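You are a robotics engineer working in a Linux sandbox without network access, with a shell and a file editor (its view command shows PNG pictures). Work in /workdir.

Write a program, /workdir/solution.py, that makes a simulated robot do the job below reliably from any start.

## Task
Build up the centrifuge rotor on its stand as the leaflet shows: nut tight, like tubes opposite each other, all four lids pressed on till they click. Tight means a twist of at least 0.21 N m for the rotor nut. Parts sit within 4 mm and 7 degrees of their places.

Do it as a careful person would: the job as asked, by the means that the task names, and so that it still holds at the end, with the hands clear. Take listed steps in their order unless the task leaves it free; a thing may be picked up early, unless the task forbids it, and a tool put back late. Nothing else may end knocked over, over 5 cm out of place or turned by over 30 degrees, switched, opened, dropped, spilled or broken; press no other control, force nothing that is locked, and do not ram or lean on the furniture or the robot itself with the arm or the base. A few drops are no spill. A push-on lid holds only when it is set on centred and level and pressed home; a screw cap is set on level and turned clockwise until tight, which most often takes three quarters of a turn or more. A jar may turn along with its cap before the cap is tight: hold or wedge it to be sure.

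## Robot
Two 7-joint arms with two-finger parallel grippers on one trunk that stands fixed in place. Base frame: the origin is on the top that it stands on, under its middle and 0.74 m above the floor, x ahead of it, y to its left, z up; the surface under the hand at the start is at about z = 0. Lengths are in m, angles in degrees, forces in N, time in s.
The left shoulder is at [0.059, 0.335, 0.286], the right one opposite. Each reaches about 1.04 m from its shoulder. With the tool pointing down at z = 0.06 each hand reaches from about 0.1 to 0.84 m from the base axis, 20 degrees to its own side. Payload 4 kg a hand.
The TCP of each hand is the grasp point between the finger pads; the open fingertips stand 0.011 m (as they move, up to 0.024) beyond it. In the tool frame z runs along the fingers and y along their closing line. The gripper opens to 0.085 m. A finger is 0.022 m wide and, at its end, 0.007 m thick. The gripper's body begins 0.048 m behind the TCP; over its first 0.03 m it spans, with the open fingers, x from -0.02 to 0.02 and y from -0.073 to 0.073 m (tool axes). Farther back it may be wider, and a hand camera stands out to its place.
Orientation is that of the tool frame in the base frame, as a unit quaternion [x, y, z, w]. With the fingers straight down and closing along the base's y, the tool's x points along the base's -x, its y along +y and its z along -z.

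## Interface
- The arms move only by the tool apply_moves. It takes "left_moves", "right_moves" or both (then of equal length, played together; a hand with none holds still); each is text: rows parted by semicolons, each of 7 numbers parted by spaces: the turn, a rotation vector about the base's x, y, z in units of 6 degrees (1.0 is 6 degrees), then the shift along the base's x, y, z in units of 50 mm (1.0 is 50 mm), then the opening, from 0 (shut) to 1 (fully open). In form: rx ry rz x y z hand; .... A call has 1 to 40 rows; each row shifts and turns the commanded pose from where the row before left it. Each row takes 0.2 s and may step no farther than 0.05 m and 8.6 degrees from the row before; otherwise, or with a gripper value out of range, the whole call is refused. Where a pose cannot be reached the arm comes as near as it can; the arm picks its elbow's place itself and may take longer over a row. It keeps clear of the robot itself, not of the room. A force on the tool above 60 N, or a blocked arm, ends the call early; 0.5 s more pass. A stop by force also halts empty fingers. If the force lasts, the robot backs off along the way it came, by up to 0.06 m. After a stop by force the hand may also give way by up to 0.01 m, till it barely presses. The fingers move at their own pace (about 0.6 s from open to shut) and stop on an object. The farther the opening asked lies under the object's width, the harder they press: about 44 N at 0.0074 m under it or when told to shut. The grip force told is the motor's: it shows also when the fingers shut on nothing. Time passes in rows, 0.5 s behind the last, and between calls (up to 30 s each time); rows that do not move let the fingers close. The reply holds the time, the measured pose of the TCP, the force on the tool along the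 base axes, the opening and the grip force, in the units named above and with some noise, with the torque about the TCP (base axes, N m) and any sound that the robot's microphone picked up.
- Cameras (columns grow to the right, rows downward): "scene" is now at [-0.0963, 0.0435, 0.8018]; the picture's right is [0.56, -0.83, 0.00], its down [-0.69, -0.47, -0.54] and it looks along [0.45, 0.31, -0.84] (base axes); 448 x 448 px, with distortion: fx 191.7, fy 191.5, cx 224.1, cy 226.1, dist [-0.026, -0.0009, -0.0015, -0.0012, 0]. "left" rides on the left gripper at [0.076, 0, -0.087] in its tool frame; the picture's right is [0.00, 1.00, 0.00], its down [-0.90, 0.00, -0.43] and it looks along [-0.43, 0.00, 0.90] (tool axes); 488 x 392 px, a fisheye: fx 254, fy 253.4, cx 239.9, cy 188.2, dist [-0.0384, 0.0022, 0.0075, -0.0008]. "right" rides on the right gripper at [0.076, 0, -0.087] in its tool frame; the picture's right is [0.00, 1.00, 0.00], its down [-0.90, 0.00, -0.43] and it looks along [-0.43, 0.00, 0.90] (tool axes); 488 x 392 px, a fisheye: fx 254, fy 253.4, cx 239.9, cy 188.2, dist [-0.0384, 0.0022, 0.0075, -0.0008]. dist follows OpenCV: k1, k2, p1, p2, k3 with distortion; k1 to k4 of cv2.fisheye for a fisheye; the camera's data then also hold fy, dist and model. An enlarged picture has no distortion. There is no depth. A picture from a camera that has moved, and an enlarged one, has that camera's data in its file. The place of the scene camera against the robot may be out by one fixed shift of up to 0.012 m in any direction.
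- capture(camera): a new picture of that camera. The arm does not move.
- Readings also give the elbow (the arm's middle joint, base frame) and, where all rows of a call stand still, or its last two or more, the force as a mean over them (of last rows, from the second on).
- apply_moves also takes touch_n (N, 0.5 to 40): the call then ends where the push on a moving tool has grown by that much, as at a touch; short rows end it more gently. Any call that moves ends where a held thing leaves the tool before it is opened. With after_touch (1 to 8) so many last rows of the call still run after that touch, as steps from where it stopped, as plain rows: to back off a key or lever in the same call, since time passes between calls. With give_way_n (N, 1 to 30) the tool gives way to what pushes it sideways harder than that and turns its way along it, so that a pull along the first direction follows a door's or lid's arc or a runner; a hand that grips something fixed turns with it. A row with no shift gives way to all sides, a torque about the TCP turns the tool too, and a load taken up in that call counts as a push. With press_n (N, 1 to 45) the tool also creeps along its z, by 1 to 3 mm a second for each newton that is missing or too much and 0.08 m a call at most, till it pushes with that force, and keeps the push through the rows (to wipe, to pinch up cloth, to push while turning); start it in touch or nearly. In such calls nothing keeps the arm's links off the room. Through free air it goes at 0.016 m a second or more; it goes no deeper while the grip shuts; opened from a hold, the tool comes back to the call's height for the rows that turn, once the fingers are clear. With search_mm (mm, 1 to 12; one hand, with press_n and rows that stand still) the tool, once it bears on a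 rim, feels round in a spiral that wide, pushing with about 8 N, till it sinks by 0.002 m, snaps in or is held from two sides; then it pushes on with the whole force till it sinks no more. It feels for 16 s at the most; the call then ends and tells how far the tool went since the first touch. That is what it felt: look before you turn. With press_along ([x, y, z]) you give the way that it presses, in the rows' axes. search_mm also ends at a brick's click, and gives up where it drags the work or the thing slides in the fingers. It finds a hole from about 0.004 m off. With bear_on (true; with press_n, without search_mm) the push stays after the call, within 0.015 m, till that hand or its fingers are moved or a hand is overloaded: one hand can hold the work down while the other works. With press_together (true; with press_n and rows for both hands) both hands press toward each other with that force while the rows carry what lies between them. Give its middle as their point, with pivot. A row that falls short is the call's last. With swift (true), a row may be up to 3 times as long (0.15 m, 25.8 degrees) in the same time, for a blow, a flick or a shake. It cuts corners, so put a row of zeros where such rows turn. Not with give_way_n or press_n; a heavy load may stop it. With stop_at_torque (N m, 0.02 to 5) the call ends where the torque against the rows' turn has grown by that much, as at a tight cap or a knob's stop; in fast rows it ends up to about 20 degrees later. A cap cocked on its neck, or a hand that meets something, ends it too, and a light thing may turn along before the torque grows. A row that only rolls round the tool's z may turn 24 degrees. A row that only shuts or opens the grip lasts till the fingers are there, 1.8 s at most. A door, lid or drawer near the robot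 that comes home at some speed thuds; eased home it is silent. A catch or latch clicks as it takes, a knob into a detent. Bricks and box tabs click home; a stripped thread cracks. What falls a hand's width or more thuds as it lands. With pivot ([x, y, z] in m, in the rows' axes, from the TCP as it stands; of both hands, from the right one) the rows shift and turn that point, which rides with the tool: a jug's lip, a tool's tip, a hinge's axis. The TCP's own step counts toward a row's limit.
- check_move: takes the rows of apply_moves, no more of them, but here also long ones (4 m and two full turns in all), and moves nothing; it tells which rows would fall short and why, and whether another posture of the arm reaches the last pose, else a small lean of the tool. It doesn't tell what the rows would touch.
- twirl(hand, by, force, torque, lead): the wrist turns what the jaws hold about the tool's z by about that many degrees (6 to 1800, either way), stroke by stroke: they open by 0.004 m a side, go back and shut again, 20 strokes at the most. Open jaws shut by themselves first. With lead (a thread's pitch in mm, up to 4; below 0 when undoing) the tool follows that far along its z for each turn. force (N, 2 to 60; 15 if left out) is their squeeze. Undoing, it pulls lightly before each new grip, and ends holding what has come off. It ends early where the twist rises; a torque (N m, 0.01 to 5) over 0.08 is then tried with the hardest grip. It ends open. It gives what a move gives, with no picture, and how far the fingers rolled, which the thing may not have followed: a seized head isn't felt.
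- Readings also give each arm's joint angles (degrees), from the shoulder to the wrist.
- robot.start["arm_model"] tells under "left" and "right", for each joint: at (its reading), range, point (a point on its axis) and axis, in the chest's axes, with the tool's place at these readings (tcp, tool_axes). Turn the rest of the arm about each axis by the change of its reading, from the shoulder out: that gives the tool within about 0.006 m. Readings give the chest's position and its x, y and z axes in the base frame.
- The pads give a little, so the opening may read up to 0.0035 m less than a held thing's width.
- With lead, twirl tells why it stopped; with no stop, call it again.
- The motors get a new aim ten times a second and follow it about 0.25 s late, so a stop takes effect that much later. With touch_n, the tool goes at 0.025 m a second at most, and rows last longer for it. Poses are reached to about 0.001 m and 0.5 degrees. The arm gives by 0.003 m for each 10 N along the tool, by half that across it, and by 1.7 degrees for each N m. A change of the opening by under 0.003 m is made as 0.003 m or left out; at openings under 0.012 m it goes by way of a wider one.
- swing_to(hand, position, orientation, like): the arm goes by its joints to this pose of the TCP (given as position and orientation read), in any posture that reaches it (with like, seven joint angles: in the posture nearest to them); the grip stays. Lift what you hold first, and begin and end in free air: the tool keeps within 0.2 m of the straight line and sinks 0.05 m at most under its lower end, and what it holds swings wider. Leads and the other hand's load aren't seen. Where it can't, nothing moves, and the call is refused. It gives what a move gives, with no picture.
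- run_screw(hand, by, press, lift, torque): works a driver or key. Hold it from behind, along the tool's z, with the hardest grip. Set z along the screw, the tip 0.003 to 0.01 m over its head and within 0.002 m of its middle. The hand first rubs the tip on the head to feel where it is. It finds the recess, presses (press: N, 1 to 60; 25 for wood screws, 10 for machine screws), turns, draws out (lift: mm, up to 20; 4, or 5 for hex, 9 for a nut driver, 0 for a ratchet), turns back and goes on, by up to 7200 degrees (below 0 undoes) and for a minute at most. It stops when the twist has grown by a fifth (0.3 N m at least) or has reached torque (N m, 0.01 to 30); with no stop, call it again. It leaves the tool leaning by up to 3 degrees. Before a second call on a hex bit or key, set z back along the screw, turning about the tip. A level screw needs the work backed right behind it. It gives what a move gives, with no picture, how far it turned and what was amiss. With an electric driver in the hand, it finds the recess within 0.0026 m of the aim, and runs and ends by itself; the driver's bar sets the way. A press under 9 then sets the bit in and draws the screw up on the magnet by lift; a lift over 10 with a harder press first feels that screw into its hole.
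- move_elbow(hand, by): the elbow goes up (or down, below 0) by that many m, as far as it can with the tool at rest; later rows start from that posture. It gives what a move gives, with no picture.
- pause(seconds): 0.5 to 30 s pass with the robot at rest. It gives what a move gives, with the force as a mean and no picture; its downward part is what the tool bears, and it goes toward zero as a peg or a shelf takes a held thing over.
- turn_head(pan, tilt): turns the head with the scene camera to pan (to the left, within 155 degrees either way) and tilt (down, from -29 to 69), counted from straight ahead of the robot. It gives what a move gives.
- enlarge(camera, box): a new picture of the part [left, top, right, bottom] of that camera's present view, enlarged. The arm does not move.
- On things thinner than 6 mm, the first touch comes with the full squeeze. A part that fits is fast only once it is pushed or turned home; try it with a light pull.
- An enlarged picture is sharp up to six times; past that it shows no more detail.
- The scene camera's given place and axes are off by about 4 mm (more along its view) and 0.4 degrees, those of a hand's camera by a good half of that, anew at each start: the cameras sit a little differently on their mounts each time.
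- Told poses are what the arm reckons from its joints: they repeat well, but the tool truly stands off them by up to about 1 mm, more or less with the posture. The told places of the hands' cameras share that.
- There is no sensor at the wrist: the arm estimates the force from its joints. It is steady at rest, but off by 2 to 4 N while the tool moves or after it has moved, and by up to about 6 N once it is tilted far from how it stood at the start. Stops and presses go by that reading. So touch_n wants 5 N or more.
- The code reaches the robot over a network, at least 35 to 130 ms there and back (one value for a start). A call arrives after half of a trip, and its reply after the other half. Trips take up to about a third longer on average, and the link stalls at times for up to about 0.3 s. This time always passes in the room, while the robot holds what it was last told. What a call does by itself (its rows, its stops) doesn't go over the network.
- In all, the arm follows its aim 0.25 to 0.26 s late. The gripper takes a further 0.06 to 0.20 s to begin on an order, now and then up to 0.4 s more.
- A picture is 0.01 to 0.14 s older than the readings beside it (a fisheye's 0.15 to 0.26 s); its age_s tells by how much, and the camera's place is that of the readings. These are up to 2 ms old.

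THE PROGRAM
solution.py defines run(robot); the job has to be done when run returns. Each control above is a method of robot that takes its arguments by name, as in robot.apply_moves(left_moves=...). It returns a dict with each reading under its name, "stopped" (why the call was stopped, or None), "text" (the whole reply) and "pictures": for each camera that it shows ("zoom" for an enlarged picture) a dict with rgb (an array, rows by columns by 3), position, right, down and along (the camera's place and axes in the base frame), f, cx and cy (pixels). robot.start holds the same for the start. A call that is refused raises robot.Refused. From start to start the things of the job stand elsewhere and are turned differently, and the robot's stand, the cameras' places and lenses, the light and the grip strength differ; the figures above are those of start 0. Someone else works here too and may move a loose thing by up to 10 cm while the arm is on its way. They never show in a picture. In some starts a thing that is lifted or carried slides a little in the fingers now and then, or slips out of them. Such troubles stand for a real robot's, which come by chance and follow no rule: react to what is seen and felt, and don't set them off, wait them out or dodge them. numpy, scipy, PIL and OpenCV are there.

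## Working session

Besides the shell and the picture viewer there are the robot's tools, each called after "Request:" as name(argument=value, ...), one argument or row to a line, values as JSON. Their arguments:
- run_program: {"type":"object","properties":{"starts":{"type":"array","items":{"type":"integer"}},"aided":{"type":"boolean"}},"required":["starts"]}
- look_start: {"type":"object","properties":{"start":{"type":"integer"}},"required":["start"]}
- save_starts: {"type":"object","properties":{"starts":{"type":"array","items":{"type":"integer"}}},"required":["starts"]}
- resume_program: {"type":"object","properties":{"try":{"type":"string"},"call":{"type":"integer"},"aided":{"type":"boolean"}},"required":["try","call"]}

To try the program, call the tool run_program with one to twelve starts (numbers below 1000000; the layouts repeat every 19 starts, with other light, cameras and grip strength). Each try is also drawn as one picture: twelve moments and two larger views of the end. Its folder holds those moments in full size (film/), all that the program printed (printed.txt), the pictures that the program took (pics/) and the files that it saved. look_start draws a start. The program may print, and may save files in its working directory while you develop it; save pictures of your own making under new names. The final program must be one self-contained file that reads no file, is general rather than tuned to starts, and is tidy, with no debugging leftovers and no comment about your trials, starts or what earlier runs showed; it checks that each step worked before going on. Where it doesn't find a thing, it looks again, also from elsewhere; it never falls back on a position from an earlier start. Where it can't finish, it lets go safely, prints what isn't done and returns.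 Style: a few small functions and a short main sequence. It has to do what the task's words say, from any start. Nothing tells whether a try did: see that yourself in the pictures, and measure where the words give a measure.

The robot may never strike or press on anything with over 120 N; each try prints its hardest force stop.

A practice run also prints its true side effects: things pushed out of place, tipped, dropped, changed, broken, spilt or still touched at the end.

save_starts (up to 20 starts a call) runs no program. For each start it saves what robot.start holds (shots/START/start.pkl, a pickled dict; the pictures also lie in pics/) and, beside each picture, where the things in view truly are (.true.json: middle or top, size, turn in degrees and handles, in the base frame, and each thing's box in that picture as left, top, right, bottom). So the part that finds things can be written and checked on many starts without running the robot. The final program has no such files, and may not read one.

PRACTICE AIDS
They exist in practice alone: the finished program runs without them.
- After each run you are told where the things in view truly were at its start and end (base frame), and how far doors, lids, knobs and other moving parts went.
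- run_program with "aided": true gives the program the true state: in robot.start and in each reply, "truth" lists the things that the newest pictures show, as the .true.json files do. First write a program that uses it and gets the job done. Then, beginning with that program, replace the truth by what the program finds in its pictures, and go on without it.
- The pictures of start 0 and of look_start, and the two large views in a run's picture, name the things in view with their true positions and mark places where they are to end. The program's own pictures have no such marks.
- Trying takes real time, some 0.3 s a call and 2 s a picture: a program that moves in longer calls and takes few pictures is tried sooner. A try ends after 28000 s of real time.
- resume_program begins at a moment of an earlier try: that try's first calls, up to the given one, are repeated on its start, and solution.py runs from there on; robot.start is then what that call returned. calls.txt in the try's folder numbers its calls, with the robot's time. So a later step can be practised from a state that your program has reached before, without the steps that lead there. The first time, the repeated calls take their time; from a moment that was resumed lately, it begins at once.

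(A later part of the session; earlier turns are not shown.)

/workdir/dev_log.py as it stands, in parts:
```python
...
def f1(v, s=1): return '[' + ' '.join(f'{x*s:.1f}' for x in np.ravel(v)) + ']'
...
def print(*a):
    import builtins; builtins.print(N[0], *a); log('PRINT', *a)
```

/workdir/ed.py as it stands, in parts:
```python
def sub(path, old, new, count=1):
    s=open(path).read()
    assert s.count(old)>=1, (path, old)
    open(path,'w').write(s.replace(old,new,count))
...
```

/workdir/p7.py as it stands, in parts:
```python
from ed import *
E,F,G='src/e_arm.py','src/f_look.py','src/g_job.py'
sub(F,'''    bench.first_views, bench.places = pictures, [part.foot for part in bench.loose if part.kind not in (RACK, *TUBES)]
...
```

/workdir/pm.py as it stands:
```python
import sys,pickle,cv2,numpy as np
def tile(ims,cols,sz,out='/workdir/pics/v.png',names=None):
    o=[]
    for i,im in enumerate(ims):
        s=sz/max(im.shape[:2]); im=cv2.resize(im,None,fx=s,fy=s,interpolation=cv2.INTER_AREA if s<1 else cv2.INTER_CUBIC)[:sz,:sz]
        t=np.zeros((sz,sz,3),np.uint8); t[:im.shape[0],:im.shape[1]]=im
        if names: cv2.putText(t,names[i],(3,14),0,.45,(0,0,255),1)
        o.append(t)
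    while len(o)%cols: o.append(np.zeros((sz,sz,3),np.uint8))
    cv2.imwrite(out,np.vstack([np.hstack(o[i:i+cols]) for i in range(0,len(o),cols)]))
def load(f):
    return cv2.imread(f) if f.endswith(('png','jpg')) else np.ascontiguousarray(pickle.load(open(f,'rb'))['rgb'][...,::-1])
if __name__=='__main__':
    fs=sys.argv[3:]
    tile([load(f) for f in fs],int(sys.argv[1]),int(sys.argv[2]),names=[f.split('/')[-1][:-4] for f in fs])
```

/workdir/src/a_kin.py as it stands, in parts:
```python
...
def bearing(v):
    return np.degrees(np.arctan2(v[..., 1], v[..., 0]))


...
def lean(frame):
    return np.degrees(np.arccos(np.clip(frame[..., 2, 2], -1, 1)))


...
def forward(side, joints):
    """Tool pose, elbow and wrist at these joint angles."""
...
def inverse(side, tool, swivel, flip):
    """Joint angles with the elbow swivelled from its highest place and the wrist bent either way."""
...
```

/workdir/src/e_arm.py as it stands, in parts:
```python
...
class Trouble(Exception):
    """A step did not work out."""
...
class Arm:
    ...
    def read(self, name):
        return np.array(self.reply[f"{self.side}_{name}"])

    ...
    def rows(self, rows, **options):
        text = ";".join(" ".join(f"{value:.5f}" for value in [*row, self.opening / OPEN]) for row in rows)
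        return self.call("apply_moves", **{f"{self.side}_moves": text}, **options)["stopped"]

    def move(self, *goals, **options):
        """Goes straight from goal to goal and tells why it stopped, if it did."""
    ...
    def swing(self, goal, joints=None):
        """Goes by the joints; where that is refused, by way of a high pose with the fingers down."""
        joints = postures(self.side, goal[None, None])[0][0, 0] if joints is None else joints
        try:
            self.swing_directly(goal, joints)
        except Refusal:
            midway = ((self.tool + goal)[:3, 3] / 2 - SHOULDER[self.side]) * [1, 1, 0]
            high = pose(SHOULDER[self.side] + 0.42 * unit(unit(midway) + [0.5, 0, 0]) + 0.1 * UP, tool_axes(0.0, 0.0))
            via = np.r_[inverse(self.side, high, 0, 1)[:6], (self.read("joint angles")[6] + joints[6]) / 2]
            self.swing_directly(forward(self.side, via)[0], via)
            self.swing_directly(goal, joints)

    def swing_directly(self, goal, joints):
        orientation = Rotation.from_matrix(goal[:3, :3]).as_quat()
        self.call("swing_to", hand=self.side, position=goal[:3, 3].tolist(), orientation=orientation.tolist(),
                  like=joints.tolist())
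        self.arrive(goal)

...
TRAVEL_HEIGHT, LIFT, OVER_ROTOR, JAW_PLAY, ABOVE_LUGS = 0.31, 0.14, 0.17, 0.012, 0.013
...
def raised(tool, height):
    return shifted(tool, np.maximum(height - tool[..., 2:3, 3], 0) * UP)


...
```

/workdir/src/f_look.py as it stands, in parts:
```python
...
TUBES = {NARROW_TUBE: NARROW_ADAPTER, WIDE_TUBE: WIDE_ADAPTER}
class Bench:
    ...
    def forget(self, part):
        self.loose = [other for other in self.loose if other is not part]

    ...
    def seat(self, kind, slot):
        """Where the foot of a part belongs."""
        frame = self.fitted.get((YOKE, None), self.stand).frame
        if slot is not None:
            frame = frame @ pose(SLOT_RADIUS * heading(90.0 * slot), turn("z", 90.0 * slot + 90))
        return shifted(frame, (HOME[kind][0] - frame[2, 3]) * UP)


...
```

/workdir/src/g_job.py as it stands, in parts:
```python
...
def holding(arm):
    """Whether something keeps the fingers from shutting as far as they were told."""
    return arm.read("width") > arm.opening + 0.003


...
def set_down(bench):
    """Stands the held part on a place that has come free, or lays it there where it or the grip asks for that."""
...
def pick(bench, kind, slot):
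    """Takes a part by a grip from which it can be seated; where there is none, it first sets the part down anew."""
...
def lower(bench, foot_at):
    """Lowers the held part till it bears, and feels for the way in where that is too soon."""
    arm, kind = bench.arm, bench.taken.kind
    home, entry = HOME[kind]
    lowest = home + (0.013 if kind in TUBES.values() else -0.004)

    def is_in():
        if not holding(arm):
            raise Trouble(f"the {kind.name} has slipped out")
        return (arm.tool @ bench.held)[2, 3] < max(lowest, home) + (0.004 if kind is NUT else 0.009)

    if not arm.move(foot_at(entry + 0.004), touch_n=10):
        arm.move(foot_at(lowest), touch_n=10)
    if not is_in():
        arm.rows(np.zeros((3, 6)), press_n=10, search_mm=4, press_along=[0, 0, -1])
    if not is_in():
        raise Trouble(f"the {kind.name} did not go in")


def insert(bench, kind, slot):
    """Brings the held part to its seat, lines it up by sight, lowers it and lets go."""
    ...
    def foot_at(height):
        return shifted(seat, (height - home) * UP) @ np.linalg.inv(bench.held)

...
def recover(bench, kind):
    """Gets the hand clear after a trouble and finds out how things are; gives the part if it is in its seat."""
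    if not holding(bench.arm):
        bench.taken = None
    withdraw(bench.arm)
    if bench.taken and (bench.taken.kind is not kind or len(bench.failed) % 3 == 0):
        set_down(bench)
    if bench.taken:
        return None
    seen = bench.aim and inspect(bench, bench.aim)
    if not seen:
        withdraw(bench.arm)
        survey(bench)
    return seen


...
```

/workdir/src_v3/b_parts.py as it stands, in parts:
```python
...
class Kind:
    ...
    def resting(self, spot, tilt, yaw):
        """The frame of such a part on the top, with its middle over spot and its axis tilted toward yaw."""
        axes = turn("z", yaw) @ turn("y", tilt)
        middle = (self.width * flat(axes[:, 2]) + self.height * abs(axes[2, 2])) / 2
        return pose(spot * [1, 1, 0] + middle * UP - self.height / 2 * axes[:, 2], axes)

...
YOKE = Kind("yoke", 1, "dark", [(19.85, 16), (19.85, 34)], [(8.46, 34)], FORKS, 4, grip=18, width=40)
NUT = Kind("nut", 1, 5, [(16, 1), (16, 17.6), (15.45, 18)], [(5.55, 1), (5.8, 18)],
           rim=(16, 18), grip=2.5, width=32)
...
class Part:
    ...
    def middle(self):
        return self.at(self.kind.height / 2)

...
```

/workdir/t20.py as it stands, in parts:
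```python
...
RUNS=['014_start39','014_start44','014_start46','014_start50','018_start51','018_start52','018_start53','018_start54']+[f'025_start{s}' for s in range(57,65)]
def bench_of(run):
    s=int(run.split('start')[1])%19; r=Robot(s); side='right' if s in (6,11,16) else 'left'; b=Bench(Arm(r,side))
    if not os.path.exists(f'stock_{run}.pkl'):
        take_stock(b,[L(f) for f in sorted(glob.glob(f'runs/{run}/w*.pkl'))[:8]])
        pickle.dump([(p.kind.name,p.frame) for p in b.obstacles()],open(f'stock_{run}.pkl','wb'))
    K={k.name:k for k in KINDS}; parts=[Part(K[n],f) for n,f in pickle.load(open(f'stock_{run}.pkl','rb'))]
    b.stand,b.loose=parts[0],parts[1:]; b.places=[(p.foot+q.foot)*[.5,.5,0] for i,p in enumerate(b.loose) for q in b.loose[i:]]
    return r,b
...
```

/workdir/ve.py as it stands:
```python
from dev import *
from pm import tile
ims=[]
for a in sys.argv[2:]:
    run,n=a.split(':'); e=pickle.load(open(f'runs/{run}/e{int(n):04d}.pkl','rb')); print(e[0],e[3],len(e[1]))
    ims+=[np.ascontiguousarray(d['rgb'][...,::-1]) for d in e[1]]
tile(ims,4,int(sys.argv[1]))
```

```bash
cd /workdir && grep -n "PRINT\|^DROP\|\->\|twirl" runs/032_start74/log.txt | cut -c1-200 | head -50
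```

```text
33:PRINT Looking again: the yoke is not between the fingers
51:  -> None 64
57:  -> ('yoke', '[813.5 180.5 16.7]', 'tilt', 0, 'yaw', 1, 0.54) 49
94:DROP nut 0.12 [704.8 359.0 120.1]
95:PRINT DROP nut 0.12
98:PRINT Looking again: forced drop
115:  -> ('nut', '[699.5 322.5 9.1]', 'tilt', 1, 'yaw', -180, 0.53) 48
150:210 twirl {'by': 720} t=552.3/654 p=[545.9 249.0 119.6] F=[-1.4 0.0 1.3] w=48.1  ['fingers rolled: 720.0', 'strokes: 5']
151:211 twirl {'by': 720} t=612.0/720 p=[546.5 248.9 119.8] F=[-1.5 0.7 0.7] w=48.1  ['fingers rolled: 720.0', 'strokes: 5']
152:212 twirl {'by': 720} t=671.7/787 p=[546.0 249.0 120.2] F=[-0.7 0.5 0.7] w=48.1  ['fingers rolled: 720.0', 'strokes: 5']
153:213 twirl {'by': 720} t=731.5/856 p=[546.6 248.9 121.7] F=[1.2 0.0 2.4] w=47.1  ['fingers rolled: 720.0', 'strokes: 5']
154:214 twirl {'by': 720} t=791.3/930 p=[546.4 248.8 123.9] F=[-1.8 1.2 1.3] w=47.1  ['fingers rolled: 720.0', 'strokes: 5']
155:215 twirl {'by': 720} t=851.1/1006 p=[545.1 248.5 127.0] F=[-0.5 -0.6 0.9] w=47.1  ['fingers rolled: 720.0', 'strokes: 5']
156:PRINT Looking again: the nut does not come tight
200:256 twirl {'by': 720} t=967.6/1149 p=[546.4 248.6 122.1] F=[-0.5 0.5 2.6] w=47.7  ['fingers rolled: 720.0', 'strokes: 5']
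201:257 twirl {'by': 720} t=1027.3/1212 p=[546.2 248.7 122.9] F=[-1.4 -0.7 1.4] w=47.7  ['fingers rolled: 720.0', 'strokes: 5']
202:258 twirl {'by': 720} t=1087.1/1277 p=[547.1 247.7 124.7] F=[-1.3 -0.1 0.6] w=47.7  ['fingers rolled: 720.0', 'strokes: 5']
203:259 twirl {'by': 720} t=1146.9/1345 p=[546.8 248.8 126.5] F=[-1.5 0.3 2.2] w=47.1  ['fingers rolled: 720.0', 'strokes: 5']
204:260 twirl {'by': 720} t=1206.3/1421 p=[546.4 249.1 127.6] F=[0.0 0.1 0.7] w=47.1  ['fingers rolled: 720.0', 'strokes: 5']
205:261 twirl {'by': 720} t=1266.0/1493 p=[545.8 248.9 131.6] F=[-1.3 -1.2 2.0] w=47.1  ['fingers rolled: 720.0', 'strokes: 5']
206:PRINT Looking again: the nut does not come tight
221:276 twirl {'by': 720} t=1345.6/1581 p=[546.7 249.0 121.9] F=[-1.0 0.5 1.7] w=47.1  ['fingers rolled: 720.0', 'strokes: 5']
222:277 twirl {'by': 720} t=1405.7/1648 p=[546.6 249.0 123.0] F=[-1.0 0.9 0.5] w=47.1  ['fingers rolled: 720.0', 'strokes: 5']
223:278 twirl {'by': 720} t=1465.2/1724 p=[545.4 248.2 124.2] F=[-1.3 0.5 1.4] w=47.1  ['fingers rolled: 720.0', 'strokes: 5']
224:279 twirl {'by': 720} t=1525.0/1793 p=[545.2 247.8 125.0] F=[-0.1 0.7 0.5] w=47.1  ['fingers rolled: 720.0', 'strokes: 5']
225:280 twirl {'by': 720} t=1585.0/1867 p=[545.7 248.4 128.0] F=[-0.5 1.6 0.0] w=47.1  ['fingers rolled: 720.0', 'strokes: 5']
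226:281 twirl {'by': 720} t=1644.8/1942 p=[546.4 248.6 128.7] F=[-1.1 2.0 0.2] w=47.1  ['fingers rolled: 720.0', 'strokes: 5']
227:PRINT Looking again: the nut does not come tight
242:296 twirl {'by': 720} t=1725.4/2021 p=[546.5 249.0 120.7] F=[-0.9 -0.7 0.8] w=47.7  ['fingers rolled: 720.0', 'strokes: 6']
243:297 twirl {'by': 720} t=1786.0/2082 p=[545.5 248.4 122.0] F=[-1.0 -0.7 1.6] w=48.1  ['fingers rolled: 720.0', 'strokes: 6']
244:298 twirl {'by': 720} t=1846.4/2146 p=[546.7 247.4 125.0] F=[-1.0 0.2 0.1] w=48.1  ['fingers rolled: 720.0', 'strokes: 6']
245:299 twirl {'by': 720} t=1906.6/2210 p=[546.2 248.6 128.3] F=[-1.2 -0.4 1.0] w=48.1  ['fingers rolled: 720.0', 'strokes: 6']
246:300 twirl {'by': 720} t=1967.2/2278 p=[546.3 248.3 132.8] F=[-0.3 0.9 0.9] w=48.1  ['fingers rolled: 720.0', 'strokes: 6']
247:301 twirl {'by': 720} t=2003.2/2323 p=[544.8 246.2 137.6] F=[-1.6 -0.6 0.5] w=0.0  ['fingers rolled: 320.0', 'strokes: 3', 'stopped: the grip shut on nothing']
248:PRINT Looking again: the nut does not come tight
294:344 twirl {'by': 720} t=2128.1/2478 p=[545.2 249.1 123.2] F=[-1.9 0.9 -0.4] w=47.1  ['fingers rolled: 720.0', 'strokes: 5']
295:345 twirl {'by': 720} t=2188.0/2543 p=[545.6 249.1 124.6] F=[-0.3 -0.4 0.1] w=47.1  ['fingers rolled: 720.0', 'strokes: 5']
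296:346 twirl {'by': 720} t=2247.9/2614 p=[546.2 249.0 127.0] F=[-1.4 -0.3 0.4] w=47.1  ['fingers rolled: 720.0', 'strokes: 5']
297:347 twirl {'by': 720} t=2307.6/2683 p=[545.0 249.2 130.3] F=[-0.4 -1.0 -0.2] w=47.1  ['fingers rolled: 720.0', 'strokes: 5']
298:348 twirl {'by': 720} t=2367.1/2748 p=[545.7 249.4 134.7] F=[0.1 0.3 0.1] w=47.1  ['fingers rolled: 720.0', 'strokes: 5']
299:349 twirl {'by': 720} t=2369.5/2752 p=[544.9 251.0 137.6] F=[-1.1 -0.2 0.8] w=0.0  ['fingers rolled: 0.0', 'strokes: 0', 'stopped: the jaws are shut, and hold nothing']
300:PRINT Looking again: the nut does not come tight
315:364 twirl {'by': 720} t=2449.0/2838 p=[545.6 248.3 122.1] F=[-1.8 -0.1 -1.3] w=47.1  ['fingers rolled: 720.0', 'strokes: 5']
316:365 twirl {'by': 720} t=2508.7/2904 p=[546.5 249.2 123.5] F=[-2.1 0.4 0.6] w=47.1  ['fingers rolled: 720.0', 'strokes: 5']
317:366 twirl {'by': 720} t=2568.1/2975 p=[546.9 248.8 124.7] F=[0.5 -0.5 1.6] w=47.1  ['fingers rolled: 720.0', 'strokes: 5']
318:367 twirl {'by': 720} t=2627.7/3046 p=[546.7 249.3 126.0] F=[0.4 0.1 1.0] w=47.1  ['fingers rolled: 720.0', 'strokes: 5']
319:368 twirl {'by': 720} t=2687.1/3116 p=[545.9 249.2 127.4] F=[-1.6 0.6 0.0] w=47.1  ['fingers rolled: 720.0', 'strokes: 5']
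320:369 twirl {'by': 720} t=2746.8/3172 p=[546.2 248.8 129.2] F=[-1.4 1.6 0.0] w=47.1  ['fingers rolled: 720.0', 'strokes: 5']
321:PRINT Looking again: the nut does not come tight
336:384 twirl {'by': 720} t=2827.8/3269 p=[545.9 248.4 115.2] F=[-1.8 1.1 0.5] w=59.7  ['fingers rolled: 720.0', 'strokes: 6']grep: warning: stray \ before -
```

```bash
cd /workdir && sed -n '116,149p;336,400p' runs/032_start74/log.txt | cut -c1-165; python ve.py 400 032_start74:$(ls runs/032_start74 | grep ^e | sed -n 3p | tr -dc 0-9 | sed 's/^0*//')
```

```text
PLAN nut direct h=25 at [699.5 322.5 9.1] tilt 1 yaw 0 pitch 6 roll 0
178 swing  t=461.5/563 p=[682.7 322.8 310.5] F=[-1.8 0.2 1.4] w=85.1 q=[0, 41, -2, 47, 1, 86, -2] 
179 apply  t=463.4/564 p=[697.5 322.2 163.5] F=[-1.1 -1.1 1.3] w=85.1  
   181 fit nut score 0.49 foot [700.2 322.2 0.1] d=[0.5 -0.2 0.0][0.0 0.0 0.0] truth-fit [-1.0 -0.2 -0.1] tilt 180
182 apply  t=466.1/567 p=[698.5 321.9 53.2] F=[-1.1 -0.8 1.5] w=44.5  
183 apply {'touch_n': 8} t=468.0/568 p=[699.1 322.2 24.8] F=[-0.2 -0.6 1.8] w=44.5  
   184 fit nut score 0.41 foot [700.6 322.2 0.8] d=[0.4 -0.0 0.7][0.0 -0.0 0.0] truth-fit [-1.4 -0.2 -0.8] tilt 180
185 apply  t=469.3/570 p=[699.3 322.2 25.3] F=[-0.3 -0.5 2.1] w=31.9  
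186 apply  t=471.7/572 p=[687.0 316.8 194.5] F=[-0.1 -1.2 0.7] w=31.9  
187 apply  t=474.3/575 p=[487.6 259.0 195.6] F=[-1.5 0.1 0.5] w=31.9  
   188 fit yoke score 0.60 foot [547.3 249.3 61.0] d=[0.1 0.2 0.0][0.0 0.0 0.0] truth-fit [-0.3 -0.3 0.0] tilt 0
   189 fit nut held score 0.26 foot [488.1 259.6 161.5] d=[-0.0 -0.7 -8.9][-0.0 0.0 0.0] truth-fit [-2.1 0.4 -4.5] tilt 178
   189 fit nut held score 0.45 foot [486.4 259.7 157.2] d=[1.4 -0.6 -13.2][-0.0 -1.2 0.0] truth-fit [-0.5 0.3 -0.2] tilt 178
190 apply  t=476.7/579 p=[548.8 248.4 208.1] F=[-1.7 -0.4 1.5] w=31.9  
191 apply {'touch_n': 10} t=479.4/581 p=[547.4 249.5 162.9] F=[-2.2 -1.7 2.1] w=31.9  
   192 fit nut held score 0.43 foot [546.7 249.7 124.4] d=[0.2 0.5 -0.1][0.0 0.0 0.0] truth-fit [-0.7 0.3 -0.4] tilt 179
   192 fit nut held score 0.43 foot [546.9 249.7 124.7] d=[0.1 0.5 0.2][0.0 0.4 0.0] truth-fit [-0.9 0.3 -0.7] tilt 179
193 apply {'touch_n': 10} t=481.2/584 p=[548.0 248.3 154.4] F=[-0.9 -0.9 0.3] w=31.9  
194 apply {'touch_n': 10} t=482.7/585 p=[548.0 248.7 138.9] F=[-0.6 -3.2 0.4] w=31.9  
195 apply  t=483.8/586 p=[548.0 248.7 138.9] F=[-1.0 -1.6 1.7] w=43.5  
196 apply  t=485.8/587 p=[547.8 249.4 278.8] F=[-0.2 -1.2 0.2] w=43.5  
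197 apply  t=487.0/588 p=[545.6 248.8 309.6] F=[-0.3 -0.3 1.3] w=43.5  
198 swing  t=488.3/588 p=[547.6 249.6 309.5] F=[-0.9 0.8 1.1] w=43.5 q=[9, 26, 0, 73, 0, 82, 1] 
199 apply  t=490.1/590 p=[525.4 297.9 220.2] F=[-0.1 0.0 0.5] w=85.1  
201 apply  t=491.8/591 p=[509.4 210.0 220.2] F=[-1.4 -0.2 0.8] w=85.1  
   202 fit nut 2v score 0.35 foot [546.9 248.9 96.0] d=[-0.3 -0.4 -8.0][0.0 0.0 0.0] truth-fit [-0.9 0.1 -1.0] tilt 180
   202 fit nut 2v score 0.39 foot [545.3 248.6 93.4] d=[-0.8 -1.1 -20.6][0.2 3.3 0.0] truth-fit [0.2 0.5 1.6] tilt 180
203 apply  t=495.5/596 p=[509.4 210.9 309.5] F=[-2.0 -0.3 0.4] w=85.1  
204 swing  t=496.5/597 p=[546.6 248.2 310.1] F=[-1.4 0.2 0.9] w=85.1 q=[9, 26, 0, 72, 0, 82, 1] 
205 apply  t=497.9/598 p=[546.9 248.0 257.8] F=[-3.5 -0.6 1.8] w=85.1  
   206 fit nut score 0.40 foot [544.5 249.1 93.5] d=[-0.8 0.4 0.0][-0.0 0.0 -0.0] truth-fit [1.0 -0.0 1.5] tilt 180
207 apply  t=500.0/600 p=[545.0 249.0 146.2] F=[-1.4 0.2 1.2] w=44.5  
208 apply {'touch_n': 8} t=501.9/601 p=[547.0 249.3 117.7] F=[-1.3 -0.2 1.0] w=44.5  
   209 fit nut score 0.35 foot [544.6 249.0 93.8] d=[0.0 -0.1 0.4][-0.0 0.0 -0.0] truth-fit [0.9 0.1 1.2] tilt 180
384 twirl {'by': 720} t=2827.8/3269 p=[545.9 248.4 115.2] F=[-1.8 1.1 0.5] w=59.7  ['fingers rolled: 720.0', 'strokes: 6']
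385 twirl {'by': 720} t=2888.1/3351 p=[545.7 248.5 114.9] F=[-1.1 -0.6 0.9] w=59.3  ['fingers rolled: 720.0', 'strokes: 6']
386 twirl {'by': 720} t=2948.4/3443 p=[545.9 247.9 115.4] F=[-0.9 0.9 1.3] w=58.3  ['fingers rolled: 720.0', 'strokes: 6']
387 twirl {'by': 720} t=3008.9/3503 p=[545.7 248.4 121.8] F=[-1.3 2.0 1.0] w=58.7  ['fingers rolled: 720.0', 'strokes: 6']
388 twirl {'by': 720} t=3069.5/3569 p=[545.1 249.1 124.7] F=[-1.3 0.1 1.1] w=48.1  ['fingers rolled: 720.0', 'strokes: 6']
389 twirl {'by': 720} t=3129.5/3638 p=[545.4 248.4 129.3] F=[-0.2 -0.5 0.4] w=47.7  ['fingers rolled: 720.0', 'strokes: 6']
PRINT Looking again: the nut does not come tight
390 apply  t=3131.5/3639 p=[539.5 246.7 269.4] F=[0.2 1.2 0.0] w=44.5  
391 apply  t=3132.7/3640 p=[537.0 246.7 309.8] F=[0.6 0.7 0.6] w=44.5  
392 swing  t=3134.4/3641 p=[547.2 249.4 310.1] F=[-1.1 1.6 0.6] w=44.5 q=[9, 26, 0, 73, 0, 82, 41] 
393 apply  t=3136.2/3643 p=[562.3 302.2 219.5] F=[-0.6 -0.7 0.7] w=85.1  
395 apply  t=3137.9/3644 p=[492.9 243.7 220.3] F=[-1.4 0.0 -1.3] w=85.1  
   396 fit nut 2v score 0.35 foot [546.5 248.4 97.0] d=[-0.5 -1.5 -7.0][0.0 0.0 0.0] truth-fit [-0.5 0.6 -2.0] tilt 180
   396 fit nut 2v score 0.35 foot [545.0 250.2 93.9] d=[-1.1 -1.5 -20.2][5.0 3.8 0.0] truth-fit [0.6 -0.4 1.1] tilt 180
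PLAN nut direct h=26 at [546.5 248.4 106.0] tilt 0 yaw 50 pitch 10 roll 0
397 apply  t=3141.6/3649 p=[493.1 243.8 310.4] F=[-1.0 -1.3 1.0] w=85.1  
398 swing  t=3147.8/3653 p=[540.1 240.5 309.5] F=[-0.8 0.3 0.8] w=85.1 q=[17, 22, 1, 80, 9, 75, -69] 
399 apply  t=3148.9/3654 p=[545.5 247.3 262.8] F=[0.8 -0.2 0.5] w=85.1  
   400 fit nut score 0.37 foot [546.1 249.2 97.0] d=[-0.5 0.7 0.0][0.0 0.0 0.0] truth-fit [-0.1 -0.2 -2.0] tilt 180
401 apply  t=3151.0/3656 p=[544.3 247.7 148.3] F=[-1.3 -0.2 0.7] w=44.5  
402 apply {'touch_n': 8} t=3152.8/3657 p=[545.6 248.1 122.5] F=[-2.1 0.6 1.5] w=44.5  
   403 fit nut score 0.45 foot [546.1 248.9 95.0] d=[0.0 -0.3 -2.0][0.0 0.0 0.0] truth-fit [-0.1 0.1 -0.0] tilt 180
404 apply  t=3154.2/3659 p=[545.6 248.0 122.7] F=[-1.3 2.0 2.1] w=31.5  
405 apply  t=3156.0/3661 p=[545.6 248.0 196.4] F=[-1.8 -0.3 -0.6] w=31.5  
406 apply  t=3157.8/3663 p=[545.0 247.5 310.0] F=[-1.1 0.5 0.1] w=31.5  
407 swing  t=3159.0/3665 p=[508.1 202.1 309.8] F=[-1.5 0.1 0.1] w=31.5 q=[23, 20, 1, 82, 10, 75, -74] 
408 apply  t=3160.8/3667 p=[507.7 202.9 195.4] F=[-1.1 0.9 0.9] w=31.5  
   409 fit yoke score 0.24 foot [546.6 249.2 61.0] d=[-0.9 -0.0 0.0][0.0 0.0 -2.1] truth-fit [0.4 -0.2 0.0] tilt 0
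PRINT Looking again: the yoke is not where it was
411 apply  t=3162.9/3670 p=[507.4 203.1 310.6] F=[-1.6 0.7 0.7] w=31.5  
412 swing  t=3167.9/3675 p=[751.5 220.2 309.5] F=[-0.8 1.9 0.2] w=31.5 q=[8, 55, -3, 19, 3, 96, 0] 
413 apply  t=3169.9/3677 p=[776.4 215.9 165.5] F=[-1.2 -0.5 1.6] w=20.3  ['heard: thud', 'stopped in row 7 (left hand): the held thing left the tool; the commanded p
PRINT Looking again: the nut has slipped out
PRINT FAILED nut
PLAN bucket direct h=76 at [520.0 431.5 40.0] tilt 0 yaw 0 pitch 0 roll 0
414 apply  t=3172.3/3679 p=[775.0 215.1 286.0] F=[-1.5 0.4 -0.5] w=20.3  
415 apply  t=3173.4/3680 p=[773.9 215.4 291.4] F=[-0.2 0.4 0.0] w=20.3  
416 swing  t=3177.5/3682 p=[520.2 432.1 310.1] F=[-0.6 2.1 0.5] w=20.3 q=[-11, 23, 2, 78, -1, 80, 13] 
417 apply  t=3179.1/3683 p=[519.6 430.7 215.2] F=[-1.8 0.0 1.3] w=20.3  
   418 fit bucket score 0.64 foot [518.5 430.3 0.0] d=[-1.5 -1.2 0.0][0.0 0.0 1.7]
PLAN bucket direct h=76 at [518.5 430.3 40.0] tilt 0 yaw 2 pitch 0 roll 0
419 apply  t=3181.2/3685 p=[519.2 430.5 311.0] F=[-2.0 1.7 0.5] w=20.3  
420 swing  t=3182.1/3685 p=[518.8 430.1 310.3] F=[-1.1 1.3 0.3] w=20.3 q=[-12, 22, 1, 78, 0, 80, 11] 
421 apply  t=3183.7/3686 p=[517.7 430.6 215.2] F=[-0.9 0.2 1.3] w=20.3  
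   423 fit bucket score 0.63 foot [518.3 430.2 0.0] d=[-0.3 -0.2 0.0][0.0 0.0 0.0]
424 apply  t=3186.7/3690 p=[518.1 430.3 114.0] F=[-0.6 0.0 0.8] w=65.9  
425 apply {'touch_n': 8} t=3189.0/3692 p=[518.3 429.9 75.8] F=[0.2 1.2 0.7] w=65.9  
   426 fit bucket score 0.52 foot [518.1 430.6 0.2] d=[-0.1 0.4 0.2][0.0 0.0 0.0]
427 apply  t=3190.5/3694 p=[518.6 430.0 76.1] F=[-0.7 1.6 1.4] w=54.0  
428 apply  t=3192.9/3696 p=[520.0 422.4 246.4] F=[-0.7 0.7 -1.3] w=54.0  
429 apply  t=3195.5/3699 p=[567.5 345.8 245.9] F=[-0.7 1.0 -1.9] w=54.0  
   430 fit yoke score 0.21 foot [547.2 249.3 61.0] d=[-0.3 -0.4 0.0][0.0 0.0 -1.2]
PRINT Looking again: the yoke is not where it was
432 apply  t=3197.3/3702 p=[567.7 345.9 310.3] F=[-1.6 0.9 -1.0] w=54.0  
433 swing  t=3207.3/3712 p=[645.9 254.5 310.0] F=[-1.5 0.5 -1.1] w=54.0 q=[8, 41, 3, 46, -2, 93, -137] 
434 apply  t=3208.7/3713 p=[644.8 255.4 246.3] F=[-0.9 -0.5 -0.5] w=54.0  
   435 fit yoke score 0.22 foot [546.8 249.0 61.0] d=[-0.8 -0.4 0.0][0.0 0.0 -1.6]
PRINT Looking again: the yoke is not where it was
437 apply  t=3210.5/3716 p=[645.0 255.8 309.7] F=[-0.6 0.9 -1.2] w=54.0  
438 apply  t=3211.9/3718 p=[645.2 254.8 246.0] F=[-1.2 -0.3 -2.1] w=54.0  
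   439 fit yoke score 0.22 foot [547.2 249.4 61.0] d=[-0.3 -0.3 0.0][0.0 0.0 -0.9]
PRINT Looking again: the yoke is not where it was
441 apply  t=3213.7/3721 p=[645.2 254.9 310.3] F=[-1.6 0.9 -1.3] w=54.0  
442 swing  t=3221.9/3729 p=[475.3 510.3 310.0] F=[-1.3 -0.8 -0.9] w=54.0 q=[-24, 20, 0, 81, 0, 78, 4] 
443 apply  t=3223.5/3731 p=[475.3 510.1 215.8] F=[-1.5 0.0 -1.2] w=54.0  
[0.7   0.324 0.   ] ['nut'] 4
```

View /workdir/pics/v.png

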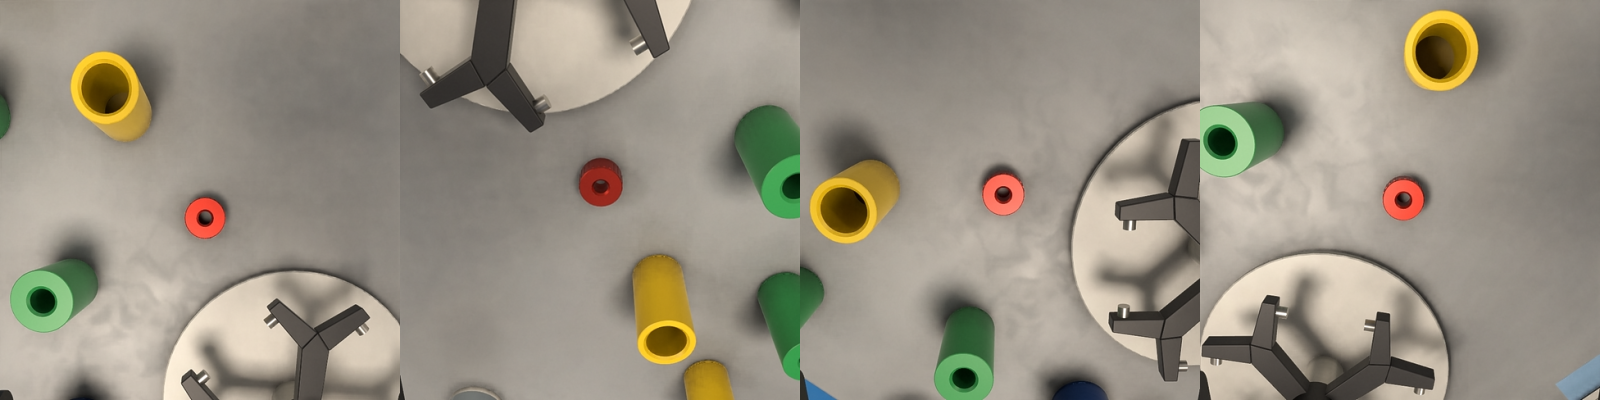

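```bash
cd /workdir && for r in runs/029* runs/031* runs/032_start7[12] runs/025*; do awk '/fit nut held/{h=$0; n=NR} /fit nut 2v/{if(!d){print a; print $0; d=1}} /touch_n.: 10/{a=$0}' $r/log.txt | cut -c1-130 | paste - - | sed 's/apply {.touch_n.: 10}//; s/t=[0-9./]*//' | cut -c1-220; done
```

```text
87   p=[601.9 292.3 129.7] F=[0.9 0.3 3.6] w=31.5  ["stopped in row 2 (left hand): the force on th	   95 fit nut 2v score 0.45 foot [602.3 291.0 105.3] d=[1.0 -1.0 1.3][0.0 0.0 -0.0] truth-fit [-0.3 1.0 -1.3] tilt 0
87   p=[587.9 291.4 130.8] F=[-1.5 -1.4 7.6] w=31.3  	   95 fit nut 2v score 0.50 foot [590.3 298.0 104.4] d=[1.6 0.2 0.4][0.0 0.0 0.0] truth-fit [-0.3 -0.0 -0.4] tilt 0
87   p=[451.5 -122.6 135.5] F=[1.1 1.7 -0.4] w=31.2  ["stopped in row 2 (right hand): the force on	   96 fit nut 2v score 0.48 foot [453.2 -123.4 103.8] d=[0.7 0.6 -0.2][0.0 0.0 0.0] truth-fit [1.8 -0.6 0.2] tilt 0
87   p=[607.5 303.2 128.4] F=[1.3 -1.5 0.0] w=31.6  ["stopped in row 2 (left hand): the force on t	   95 fit nut 2v score 0.46 foot [608.0 303.5 107.0] d=[0.3 0.2 3.0][0.0 0.0 -0.0] truth-fit [-1.0 -0.5 -3.0] tilt 0
87   p=[567.6 243.2 130.3] F=[-0.8 -0.5 9.4] w=31.6  	   95 fit nut 2v score 0.46 foot [569.2 243.7 103.9] d=[0.1 -0.1 -0.1][0.0 0.0 0.0] truth-fit [1.8 -1.7 0.1] tilt 0
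87   p=[498.6 -119.2 140.5] F=[-2.5 -3.2 7.6] w=32.0  	   95 fit nut 2v score 0.48 foot [499.0 -118.4 105.3] d=[-0.0 0.0 1.3][0.0 0.0 -0.0] truth-fit [1.0 -1.6 -1.3] tilt 0
88   p=[601.4 284.1 135.5] F=[-1.7 0.2 -1.0] w=32.0  ["stopped in row 2 (left hand): the force on 	   97 fit nut 2v score 0.49 foot [600.4 283.8 103.4] d=[-0.4 -0.4 -0.6][0.0 0.0 -0.0] truth-fit [0.6 1.2 0.6] tilt 0
88   p=[606.0 322.4 129.7] F=[-2.0 0.1 6.1] w=31.2  	   96 fit nut 2v score 0.51 foot [606.5 321.8 104.4] d=[-0.5 -0.3 0.4][0.0 0.0 -0.0] truth-fit [0.5 0.2 -0.4] tilt 0
120   p=[596.3 323.7 129.7] F=[-3.2 -0.8 8.7] w=31.1  	   128 fit nut 2v score 0.46 foot [598.4 323.2 104.2] d=[-0.3 -0.6 0.2][0.0 0.0 0.0] truth-fit [1.6 0.8 -0.2] tilt 0
182   p=[488.9 -128.4 128.3] F=[-1.0 0.2 8.0] w=31.2  	   190 fit nut 2v score 0.54 foot [490.3 -127.1 104.9] d=[0.9 0.5 0.9][0.0 0.0 0.0] truth-fit [-0.3 -0.9 -0.9] tilt 0
137   p=[587.3 312.4 135.4] F=[-2.8 0.2 0.1] w=31.2  ["stopped in row 2 (left hand): the force on 	   146 fit nut 2v score 0.47 foot [589.4 312.6 105.6] d=[-0.0 -0.8 1.6][0.0 0.0 -0.0] truth-fit [0.6 0.4 -1.6] tilt 0
97   p=[586.1 311.9 128.3] F=[0.7 0.1 1.8] w=31.4  ["stopped in row 2 (left hand): the force on th	   105 fit nut 2v score 0.47 foot [587.5 311.0 104.2] d=[-0.7 0.9 0.2][0.0 0.0 -0.0] truth-fit [-0.5 0.0 -0.2] tilt 0
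87   p=[542.5 266.9 128.0] F=[-3.3 -0.2 7.1] w=31.6  	   95 fit nut 2v score 0.45 foot [540.8 266.9 104.2] d=[-0.4 -0.1 0.2][0.0 0.0 0.0] truth-fit [0.2 0.1 -0.2] tilt 0
87   p=[598.0 319.4 129.2] F=[-2.4 -1.2 8.5] w=31.9  	   95 fit nut 2v score 0.45 foot [599.8 318.7 105.3] d=[1.4 -0.7 1.3][0.0 0.0 0.0] truth-fit [0.2 1.3 -1.3] tilt 0
87   p=[601.0 292.3 129.4] F=[-0.2 -0.5 1.6] w=31.5  ["stopped in row 2 (left hand): the force on 	   95 fit nut 2v score 0.47 foot [602.4 291.7 105.3] d=[0.4 -0.3 1.3][0.0 0.0 0.0] truth-fit [-0.4 0.3 -1.3] tilt 0
87   p=[587.7 293.8 130.9] F=[-4.4 1.0 7.1] w=31.9  	   95 fit nut 2v score 0.45 foot [590.3 297.7 104.7] d=[-0.5 -0.1 0.7][0.0 0.0 0.0] truth-fit [-0.3 0.3 -0.7] tilt 0
97   p=[610.4 328.9 128.5] F=[-0.2 1.7 2.2] w=31.8  ["stopped in row 2 (left hand): the force on t	   105 fit nut 2v score 0.50 foot [611.1 328.6 103.9] d=[0.6 -0.2 -0.1][0.0 0.0 0.0] truth-fit [-0.1 -0.6 0.1] tilt 0
87   p=[452.0 -123.2 130.3] F=[1.4 1.0 2.8] w=31.2  ["stopped in row 2 (right hand): the force on 	   95 fit nut 2v score 0.48 foot [453.9 -123.2 105.3] d=[0.9 -0.1 1.3][0.0 0.0 -0.0] truth-fit [1.1 -0.8 -1.3] tilt 0
87   p=[611.7 199.3 130.8] F=[-0.7 -0.5 1.0] w=31.2  ["stopped in row 2 (left hand): the force on 	   95 fit nut 2v score 0.50 foot [614.1 196.5 104.1] d=[-0.3 -0.3 0.1][0.0 0.0 -0.0] truth-fit [-0.1 0.5 -0.1] tilt 0
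```

```bash
cd /workdir && cp -r src src_v4 && cat > p9.py <<'E'
from ed import *
sub('src/e_arm.py','''        """Goes by the joints; where that is refused, by way of a high pose with the fingers down."""''','''        """Goes by the joints; where that is refused, in short swings by way of a high pose with the fingers down."""''')
sub('src/e_arm.py','''            via = np.r_[inverse(self.side, high, 0, 1)[:6], (self.read("joint angles")[6] + joints[6]) / 2]
            self.swing_directly(forward(self.side, via)[0], via)
''','''            now = self.read("joint angles")
            via = np.r_[inverse(self.side, high, 0, 1)[:6], (now[6] + joints[6]) / 2]
            for step in np.r_[np.linspace(now, via, 4)[1:], np.linspace(via, joints, 4)[1:-1]]:
                self.swing_directly(raised(forward(self.side, step)[0], TRAVEL_HEIGHT), step)
''')
sub('src/g_job.py','''    lowest = home + (0.013 if kind in TUBES.values() else -0.004)

    def is_in():
        if not holding(arm):
            raise Trouble(f"the {kind.name} has slipped out")
        return (arm.tool @ bench.held)[2, 3] < max(lowest, home) + (0.004 if kind is NUT else 0.009)

    if not arm.move(foot_at(entry + 0.004), touch_n=10):
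        arm.move(foot_at(lowest), touch_n=10)
    if not is_in():
        arm.rows(np.zeros((3, 6)), press_n=10, search_mm=4, press_along=[0, 0, -1])
    if not is_in():
        raise Trouble(f"the {kind.name} did not go in")
''','''    lowest, enough = (0.013, 0.022) if kind in TUBES.values() else (-0.008, 0.004) if kind is NUT else (-0.004, 0.009)

    def over_home():
        if not holding(arm):
            raise Trouble(f"the {kind.name} has slipped out")
        return (arm.tool @ bench.held)[2, 3] - home

    if not arm.move(foot_at(entry + 0.004), touch_n=10):
        arm.move(foot_at(home + lowest), touch_n=10)
    if over_home() > enough:
        arm.rows(np.zeros((3, 6)), press_n=10, search_mm=4, press_along=[0, 0, -1])
    if over_home() > enough:
        raise Trouble(f"the {kind.name} did not go in")
    if kind is NUT and over_home() < lowest / 2:
        bench.held = bench.held @ NUT.ends[1]
        raise Trouble("the nut meets no thread, so it is upside down")
''')
sub('src/g_job.py','''    if bench.taken and (bench.taken.kind is not kind or len(bench.failed) % 3 == 0):
        set_down(bench)
''','''    if bench.taken and (bench.taken.kind is not kind or bench.held[2, 2] > -0.25):
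        return set_down(bench)
    if bench.taken and len(bench.failed) % 3 == 0:
        set_down(bench)
''')
E
python p9.py; cat > t32.py <<'E'
from t20 import *
import collections
rng=np.random.default_rng(int(sys.argv[1])); T=collections.Counter(); t0=time.time()
_take,_sd=dev.take,dev.set_down; TAKES=[]
def take(b,parts,grips):
    r=_take(b,parts,grips)
    if r: TAKES.append(round(float(np.degrees(np.arccos(np.clip(-(np.linalg.inv(b.held))[2,2],-1,1))))))
    return r
def sd(b):
    _sd(b); p=b.loose[-1]; TAKES.append(f't{lean(p.frame):.0f}@{f1(p.middle[:2],1e3)}y{bearing(p.frame[:3,2]):.0f}')
dev.take,dev.set_down=take,sd; dev.lower=lambda *a:None
for run in (RUNS[:4]+RUNS[8:])[int(sys.argv[1])::2]:
  for mode in ('held','lying','inv'):
    r,b=bench_of(run); y=next(p for p in b.loose if p.kind is YOKE); b.forget(y); b.fitted[YOKE,None]=Part(YOKE,b.seat(YOKE,None))
    p=next(p for p in b.loose if p.kind is NUT); TAKES.clear()
    try:
        if mode=='held':
            pick(b,NUT,None); b.held=b.held@NUT.ends[1]; dev.set_down(b)
        else: p.frame=NUT.resting(p.foot,90. if mode=='lying' else 180.,rng.uniform(0,360))
        pick(b,NUT,None); insert(b,NUT,None); res='ok'
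    except Trouble as e: res=str(e)
    print(run,mode,TAKES,res)
E
(python t32.py 0 > o1.txt & python t32.py 1 > o2.txt; wait); cat o1.txt o2.txt | cut -c1-250
```

```text
014_start39 held [0] the nut cannot be set down as it is held
014_start39 lying [70] ok
014_start39 inv [135, 't90@[782.5 224.0]y50', 98, 't90@[507.5 476.5]y-120', 70] ok
014_start46 held [5] the nut cannot be set down as it is held
014_start46 lying [90, 't90@[378.7 352.7]y-50', 70] ok
014_start46 inv [135, 't90@[857.5 371.5]y50', 120, 't90@[393.7 335.2]y-60', 70] ok
025_start57 held [5] the nut cannot be set down as it is held
025_start57 lying [70] ok
025_start57 inv [135, 't90@[842.5 266.5]y-60', 128, 't90@[842.5 266.5]y30', 112, 't90@[842.5 266.5]y-0', 112, 't90@[842.5 266.5]y-0', 112, 't90@[842.5 266.5]y-0', 112, 't90@[842.5 266.5]y-0'] no nut can be taken
025_start59 held [5] the nut cannot be set down as it is held
025_start59 lying [82, 't90@[497.5 165.2]y-160', 70] ok
025_start59 inv [135, 't90@[870.0 284.0]y-40', 120, 't90@[331.2 551.5]y90', 55] ok
025_start61 held [30] the nut cannot be set down as it is held
025_start61 lying [60] ok
025_start61 inv [135, 't90@[830.0 259.0]y50', 98, 't90@[280.0 539.0]y160', 70] ok
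025_start63 held [15] the nut cannot be set down as it is held
025_start63 lying [112, 't90@[227.5 -61.5]y-40', 70] ok
025_start63 inv [135, 't90@[227.5 -61.5]y130', 70] ok
014_start44 held [15] the nut cannot be set down as it is held
014_start44 lying [90, 't90@[230.0 -66.5]y110', 70] ok
014_start44 inv [135, 't90@[230.0 -66.5]y130', 70] ok
014_start50 held [5] the nut cannot be set down as it is held
014_start50 lying [97, 't90@[681.2 559.0]y20', 98, 't90@[681.2 559.0]y20', 98, 't90@[681.2 559.0]y20', 98, 't90@[681.2 559.0]y20', 98, 't90@[681.2 559.0]y20', 98, 't90@[681.2 559.0]y20'] no nut can be taken
014_start50 inv [0, 't0@[616.2 506.5]y0', 135, 't90@[835.0 274.0]y-60', 128, 't90@[835.0 274.0]y30', 113, 't90@[835.0 274.0]y-0', 112, 't90@[835.0 274.0]y-0', 112, 't90@[835.0 274.0]y-0'] no nut can be taken
025_start58 held [0] the nut cannot be set down as it is held
025_start58 lying [45] ok
025_start58 inv [135, 't90@[782.5 221.5]y50', 98, 't90@[497.5 406.5]y90', 70] ok
025_start60 held [5] the nut cannot be set down as it is held
025_start60 lying [68, 't90@[845.0 269.0]y150', 70] ok
025_start60 inv [0, 't0@[567.5 551.5]y0', 0, 't0@[560.0 451.5]y0', 135, 't90@[457.5 530.2]y-80', 70] ok
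025_start62 held [0] the nut cannot be set down as it is held
025_start62 lying [90, 't90@[417.5 352.7]y-50', 70] ok
025_start62 inv [0, 't0@[650.0 507.7]y0', 135, 't90@[880.0 274.0]y40', 128, 't90@[455.0 395.2]y-110', 70] ok
025_start64 held [20] the nut cannot be set down as it is held
025_start64 lying [98, 't90@[511.2 336.5]y60', 70] ok
025_start64 inv [135, 't90@[875.0 181.5]y-60', 135, 't90@[875.0 181.5]y30', 128, 't90@[875.0 181.5]y-30', 120, 't90@[875.0 181.5]y-10', 120, 't90@[875.0 181.5]y-10', 120, 't90@[875.0 181.5]y-10'] no nut can be taken
```

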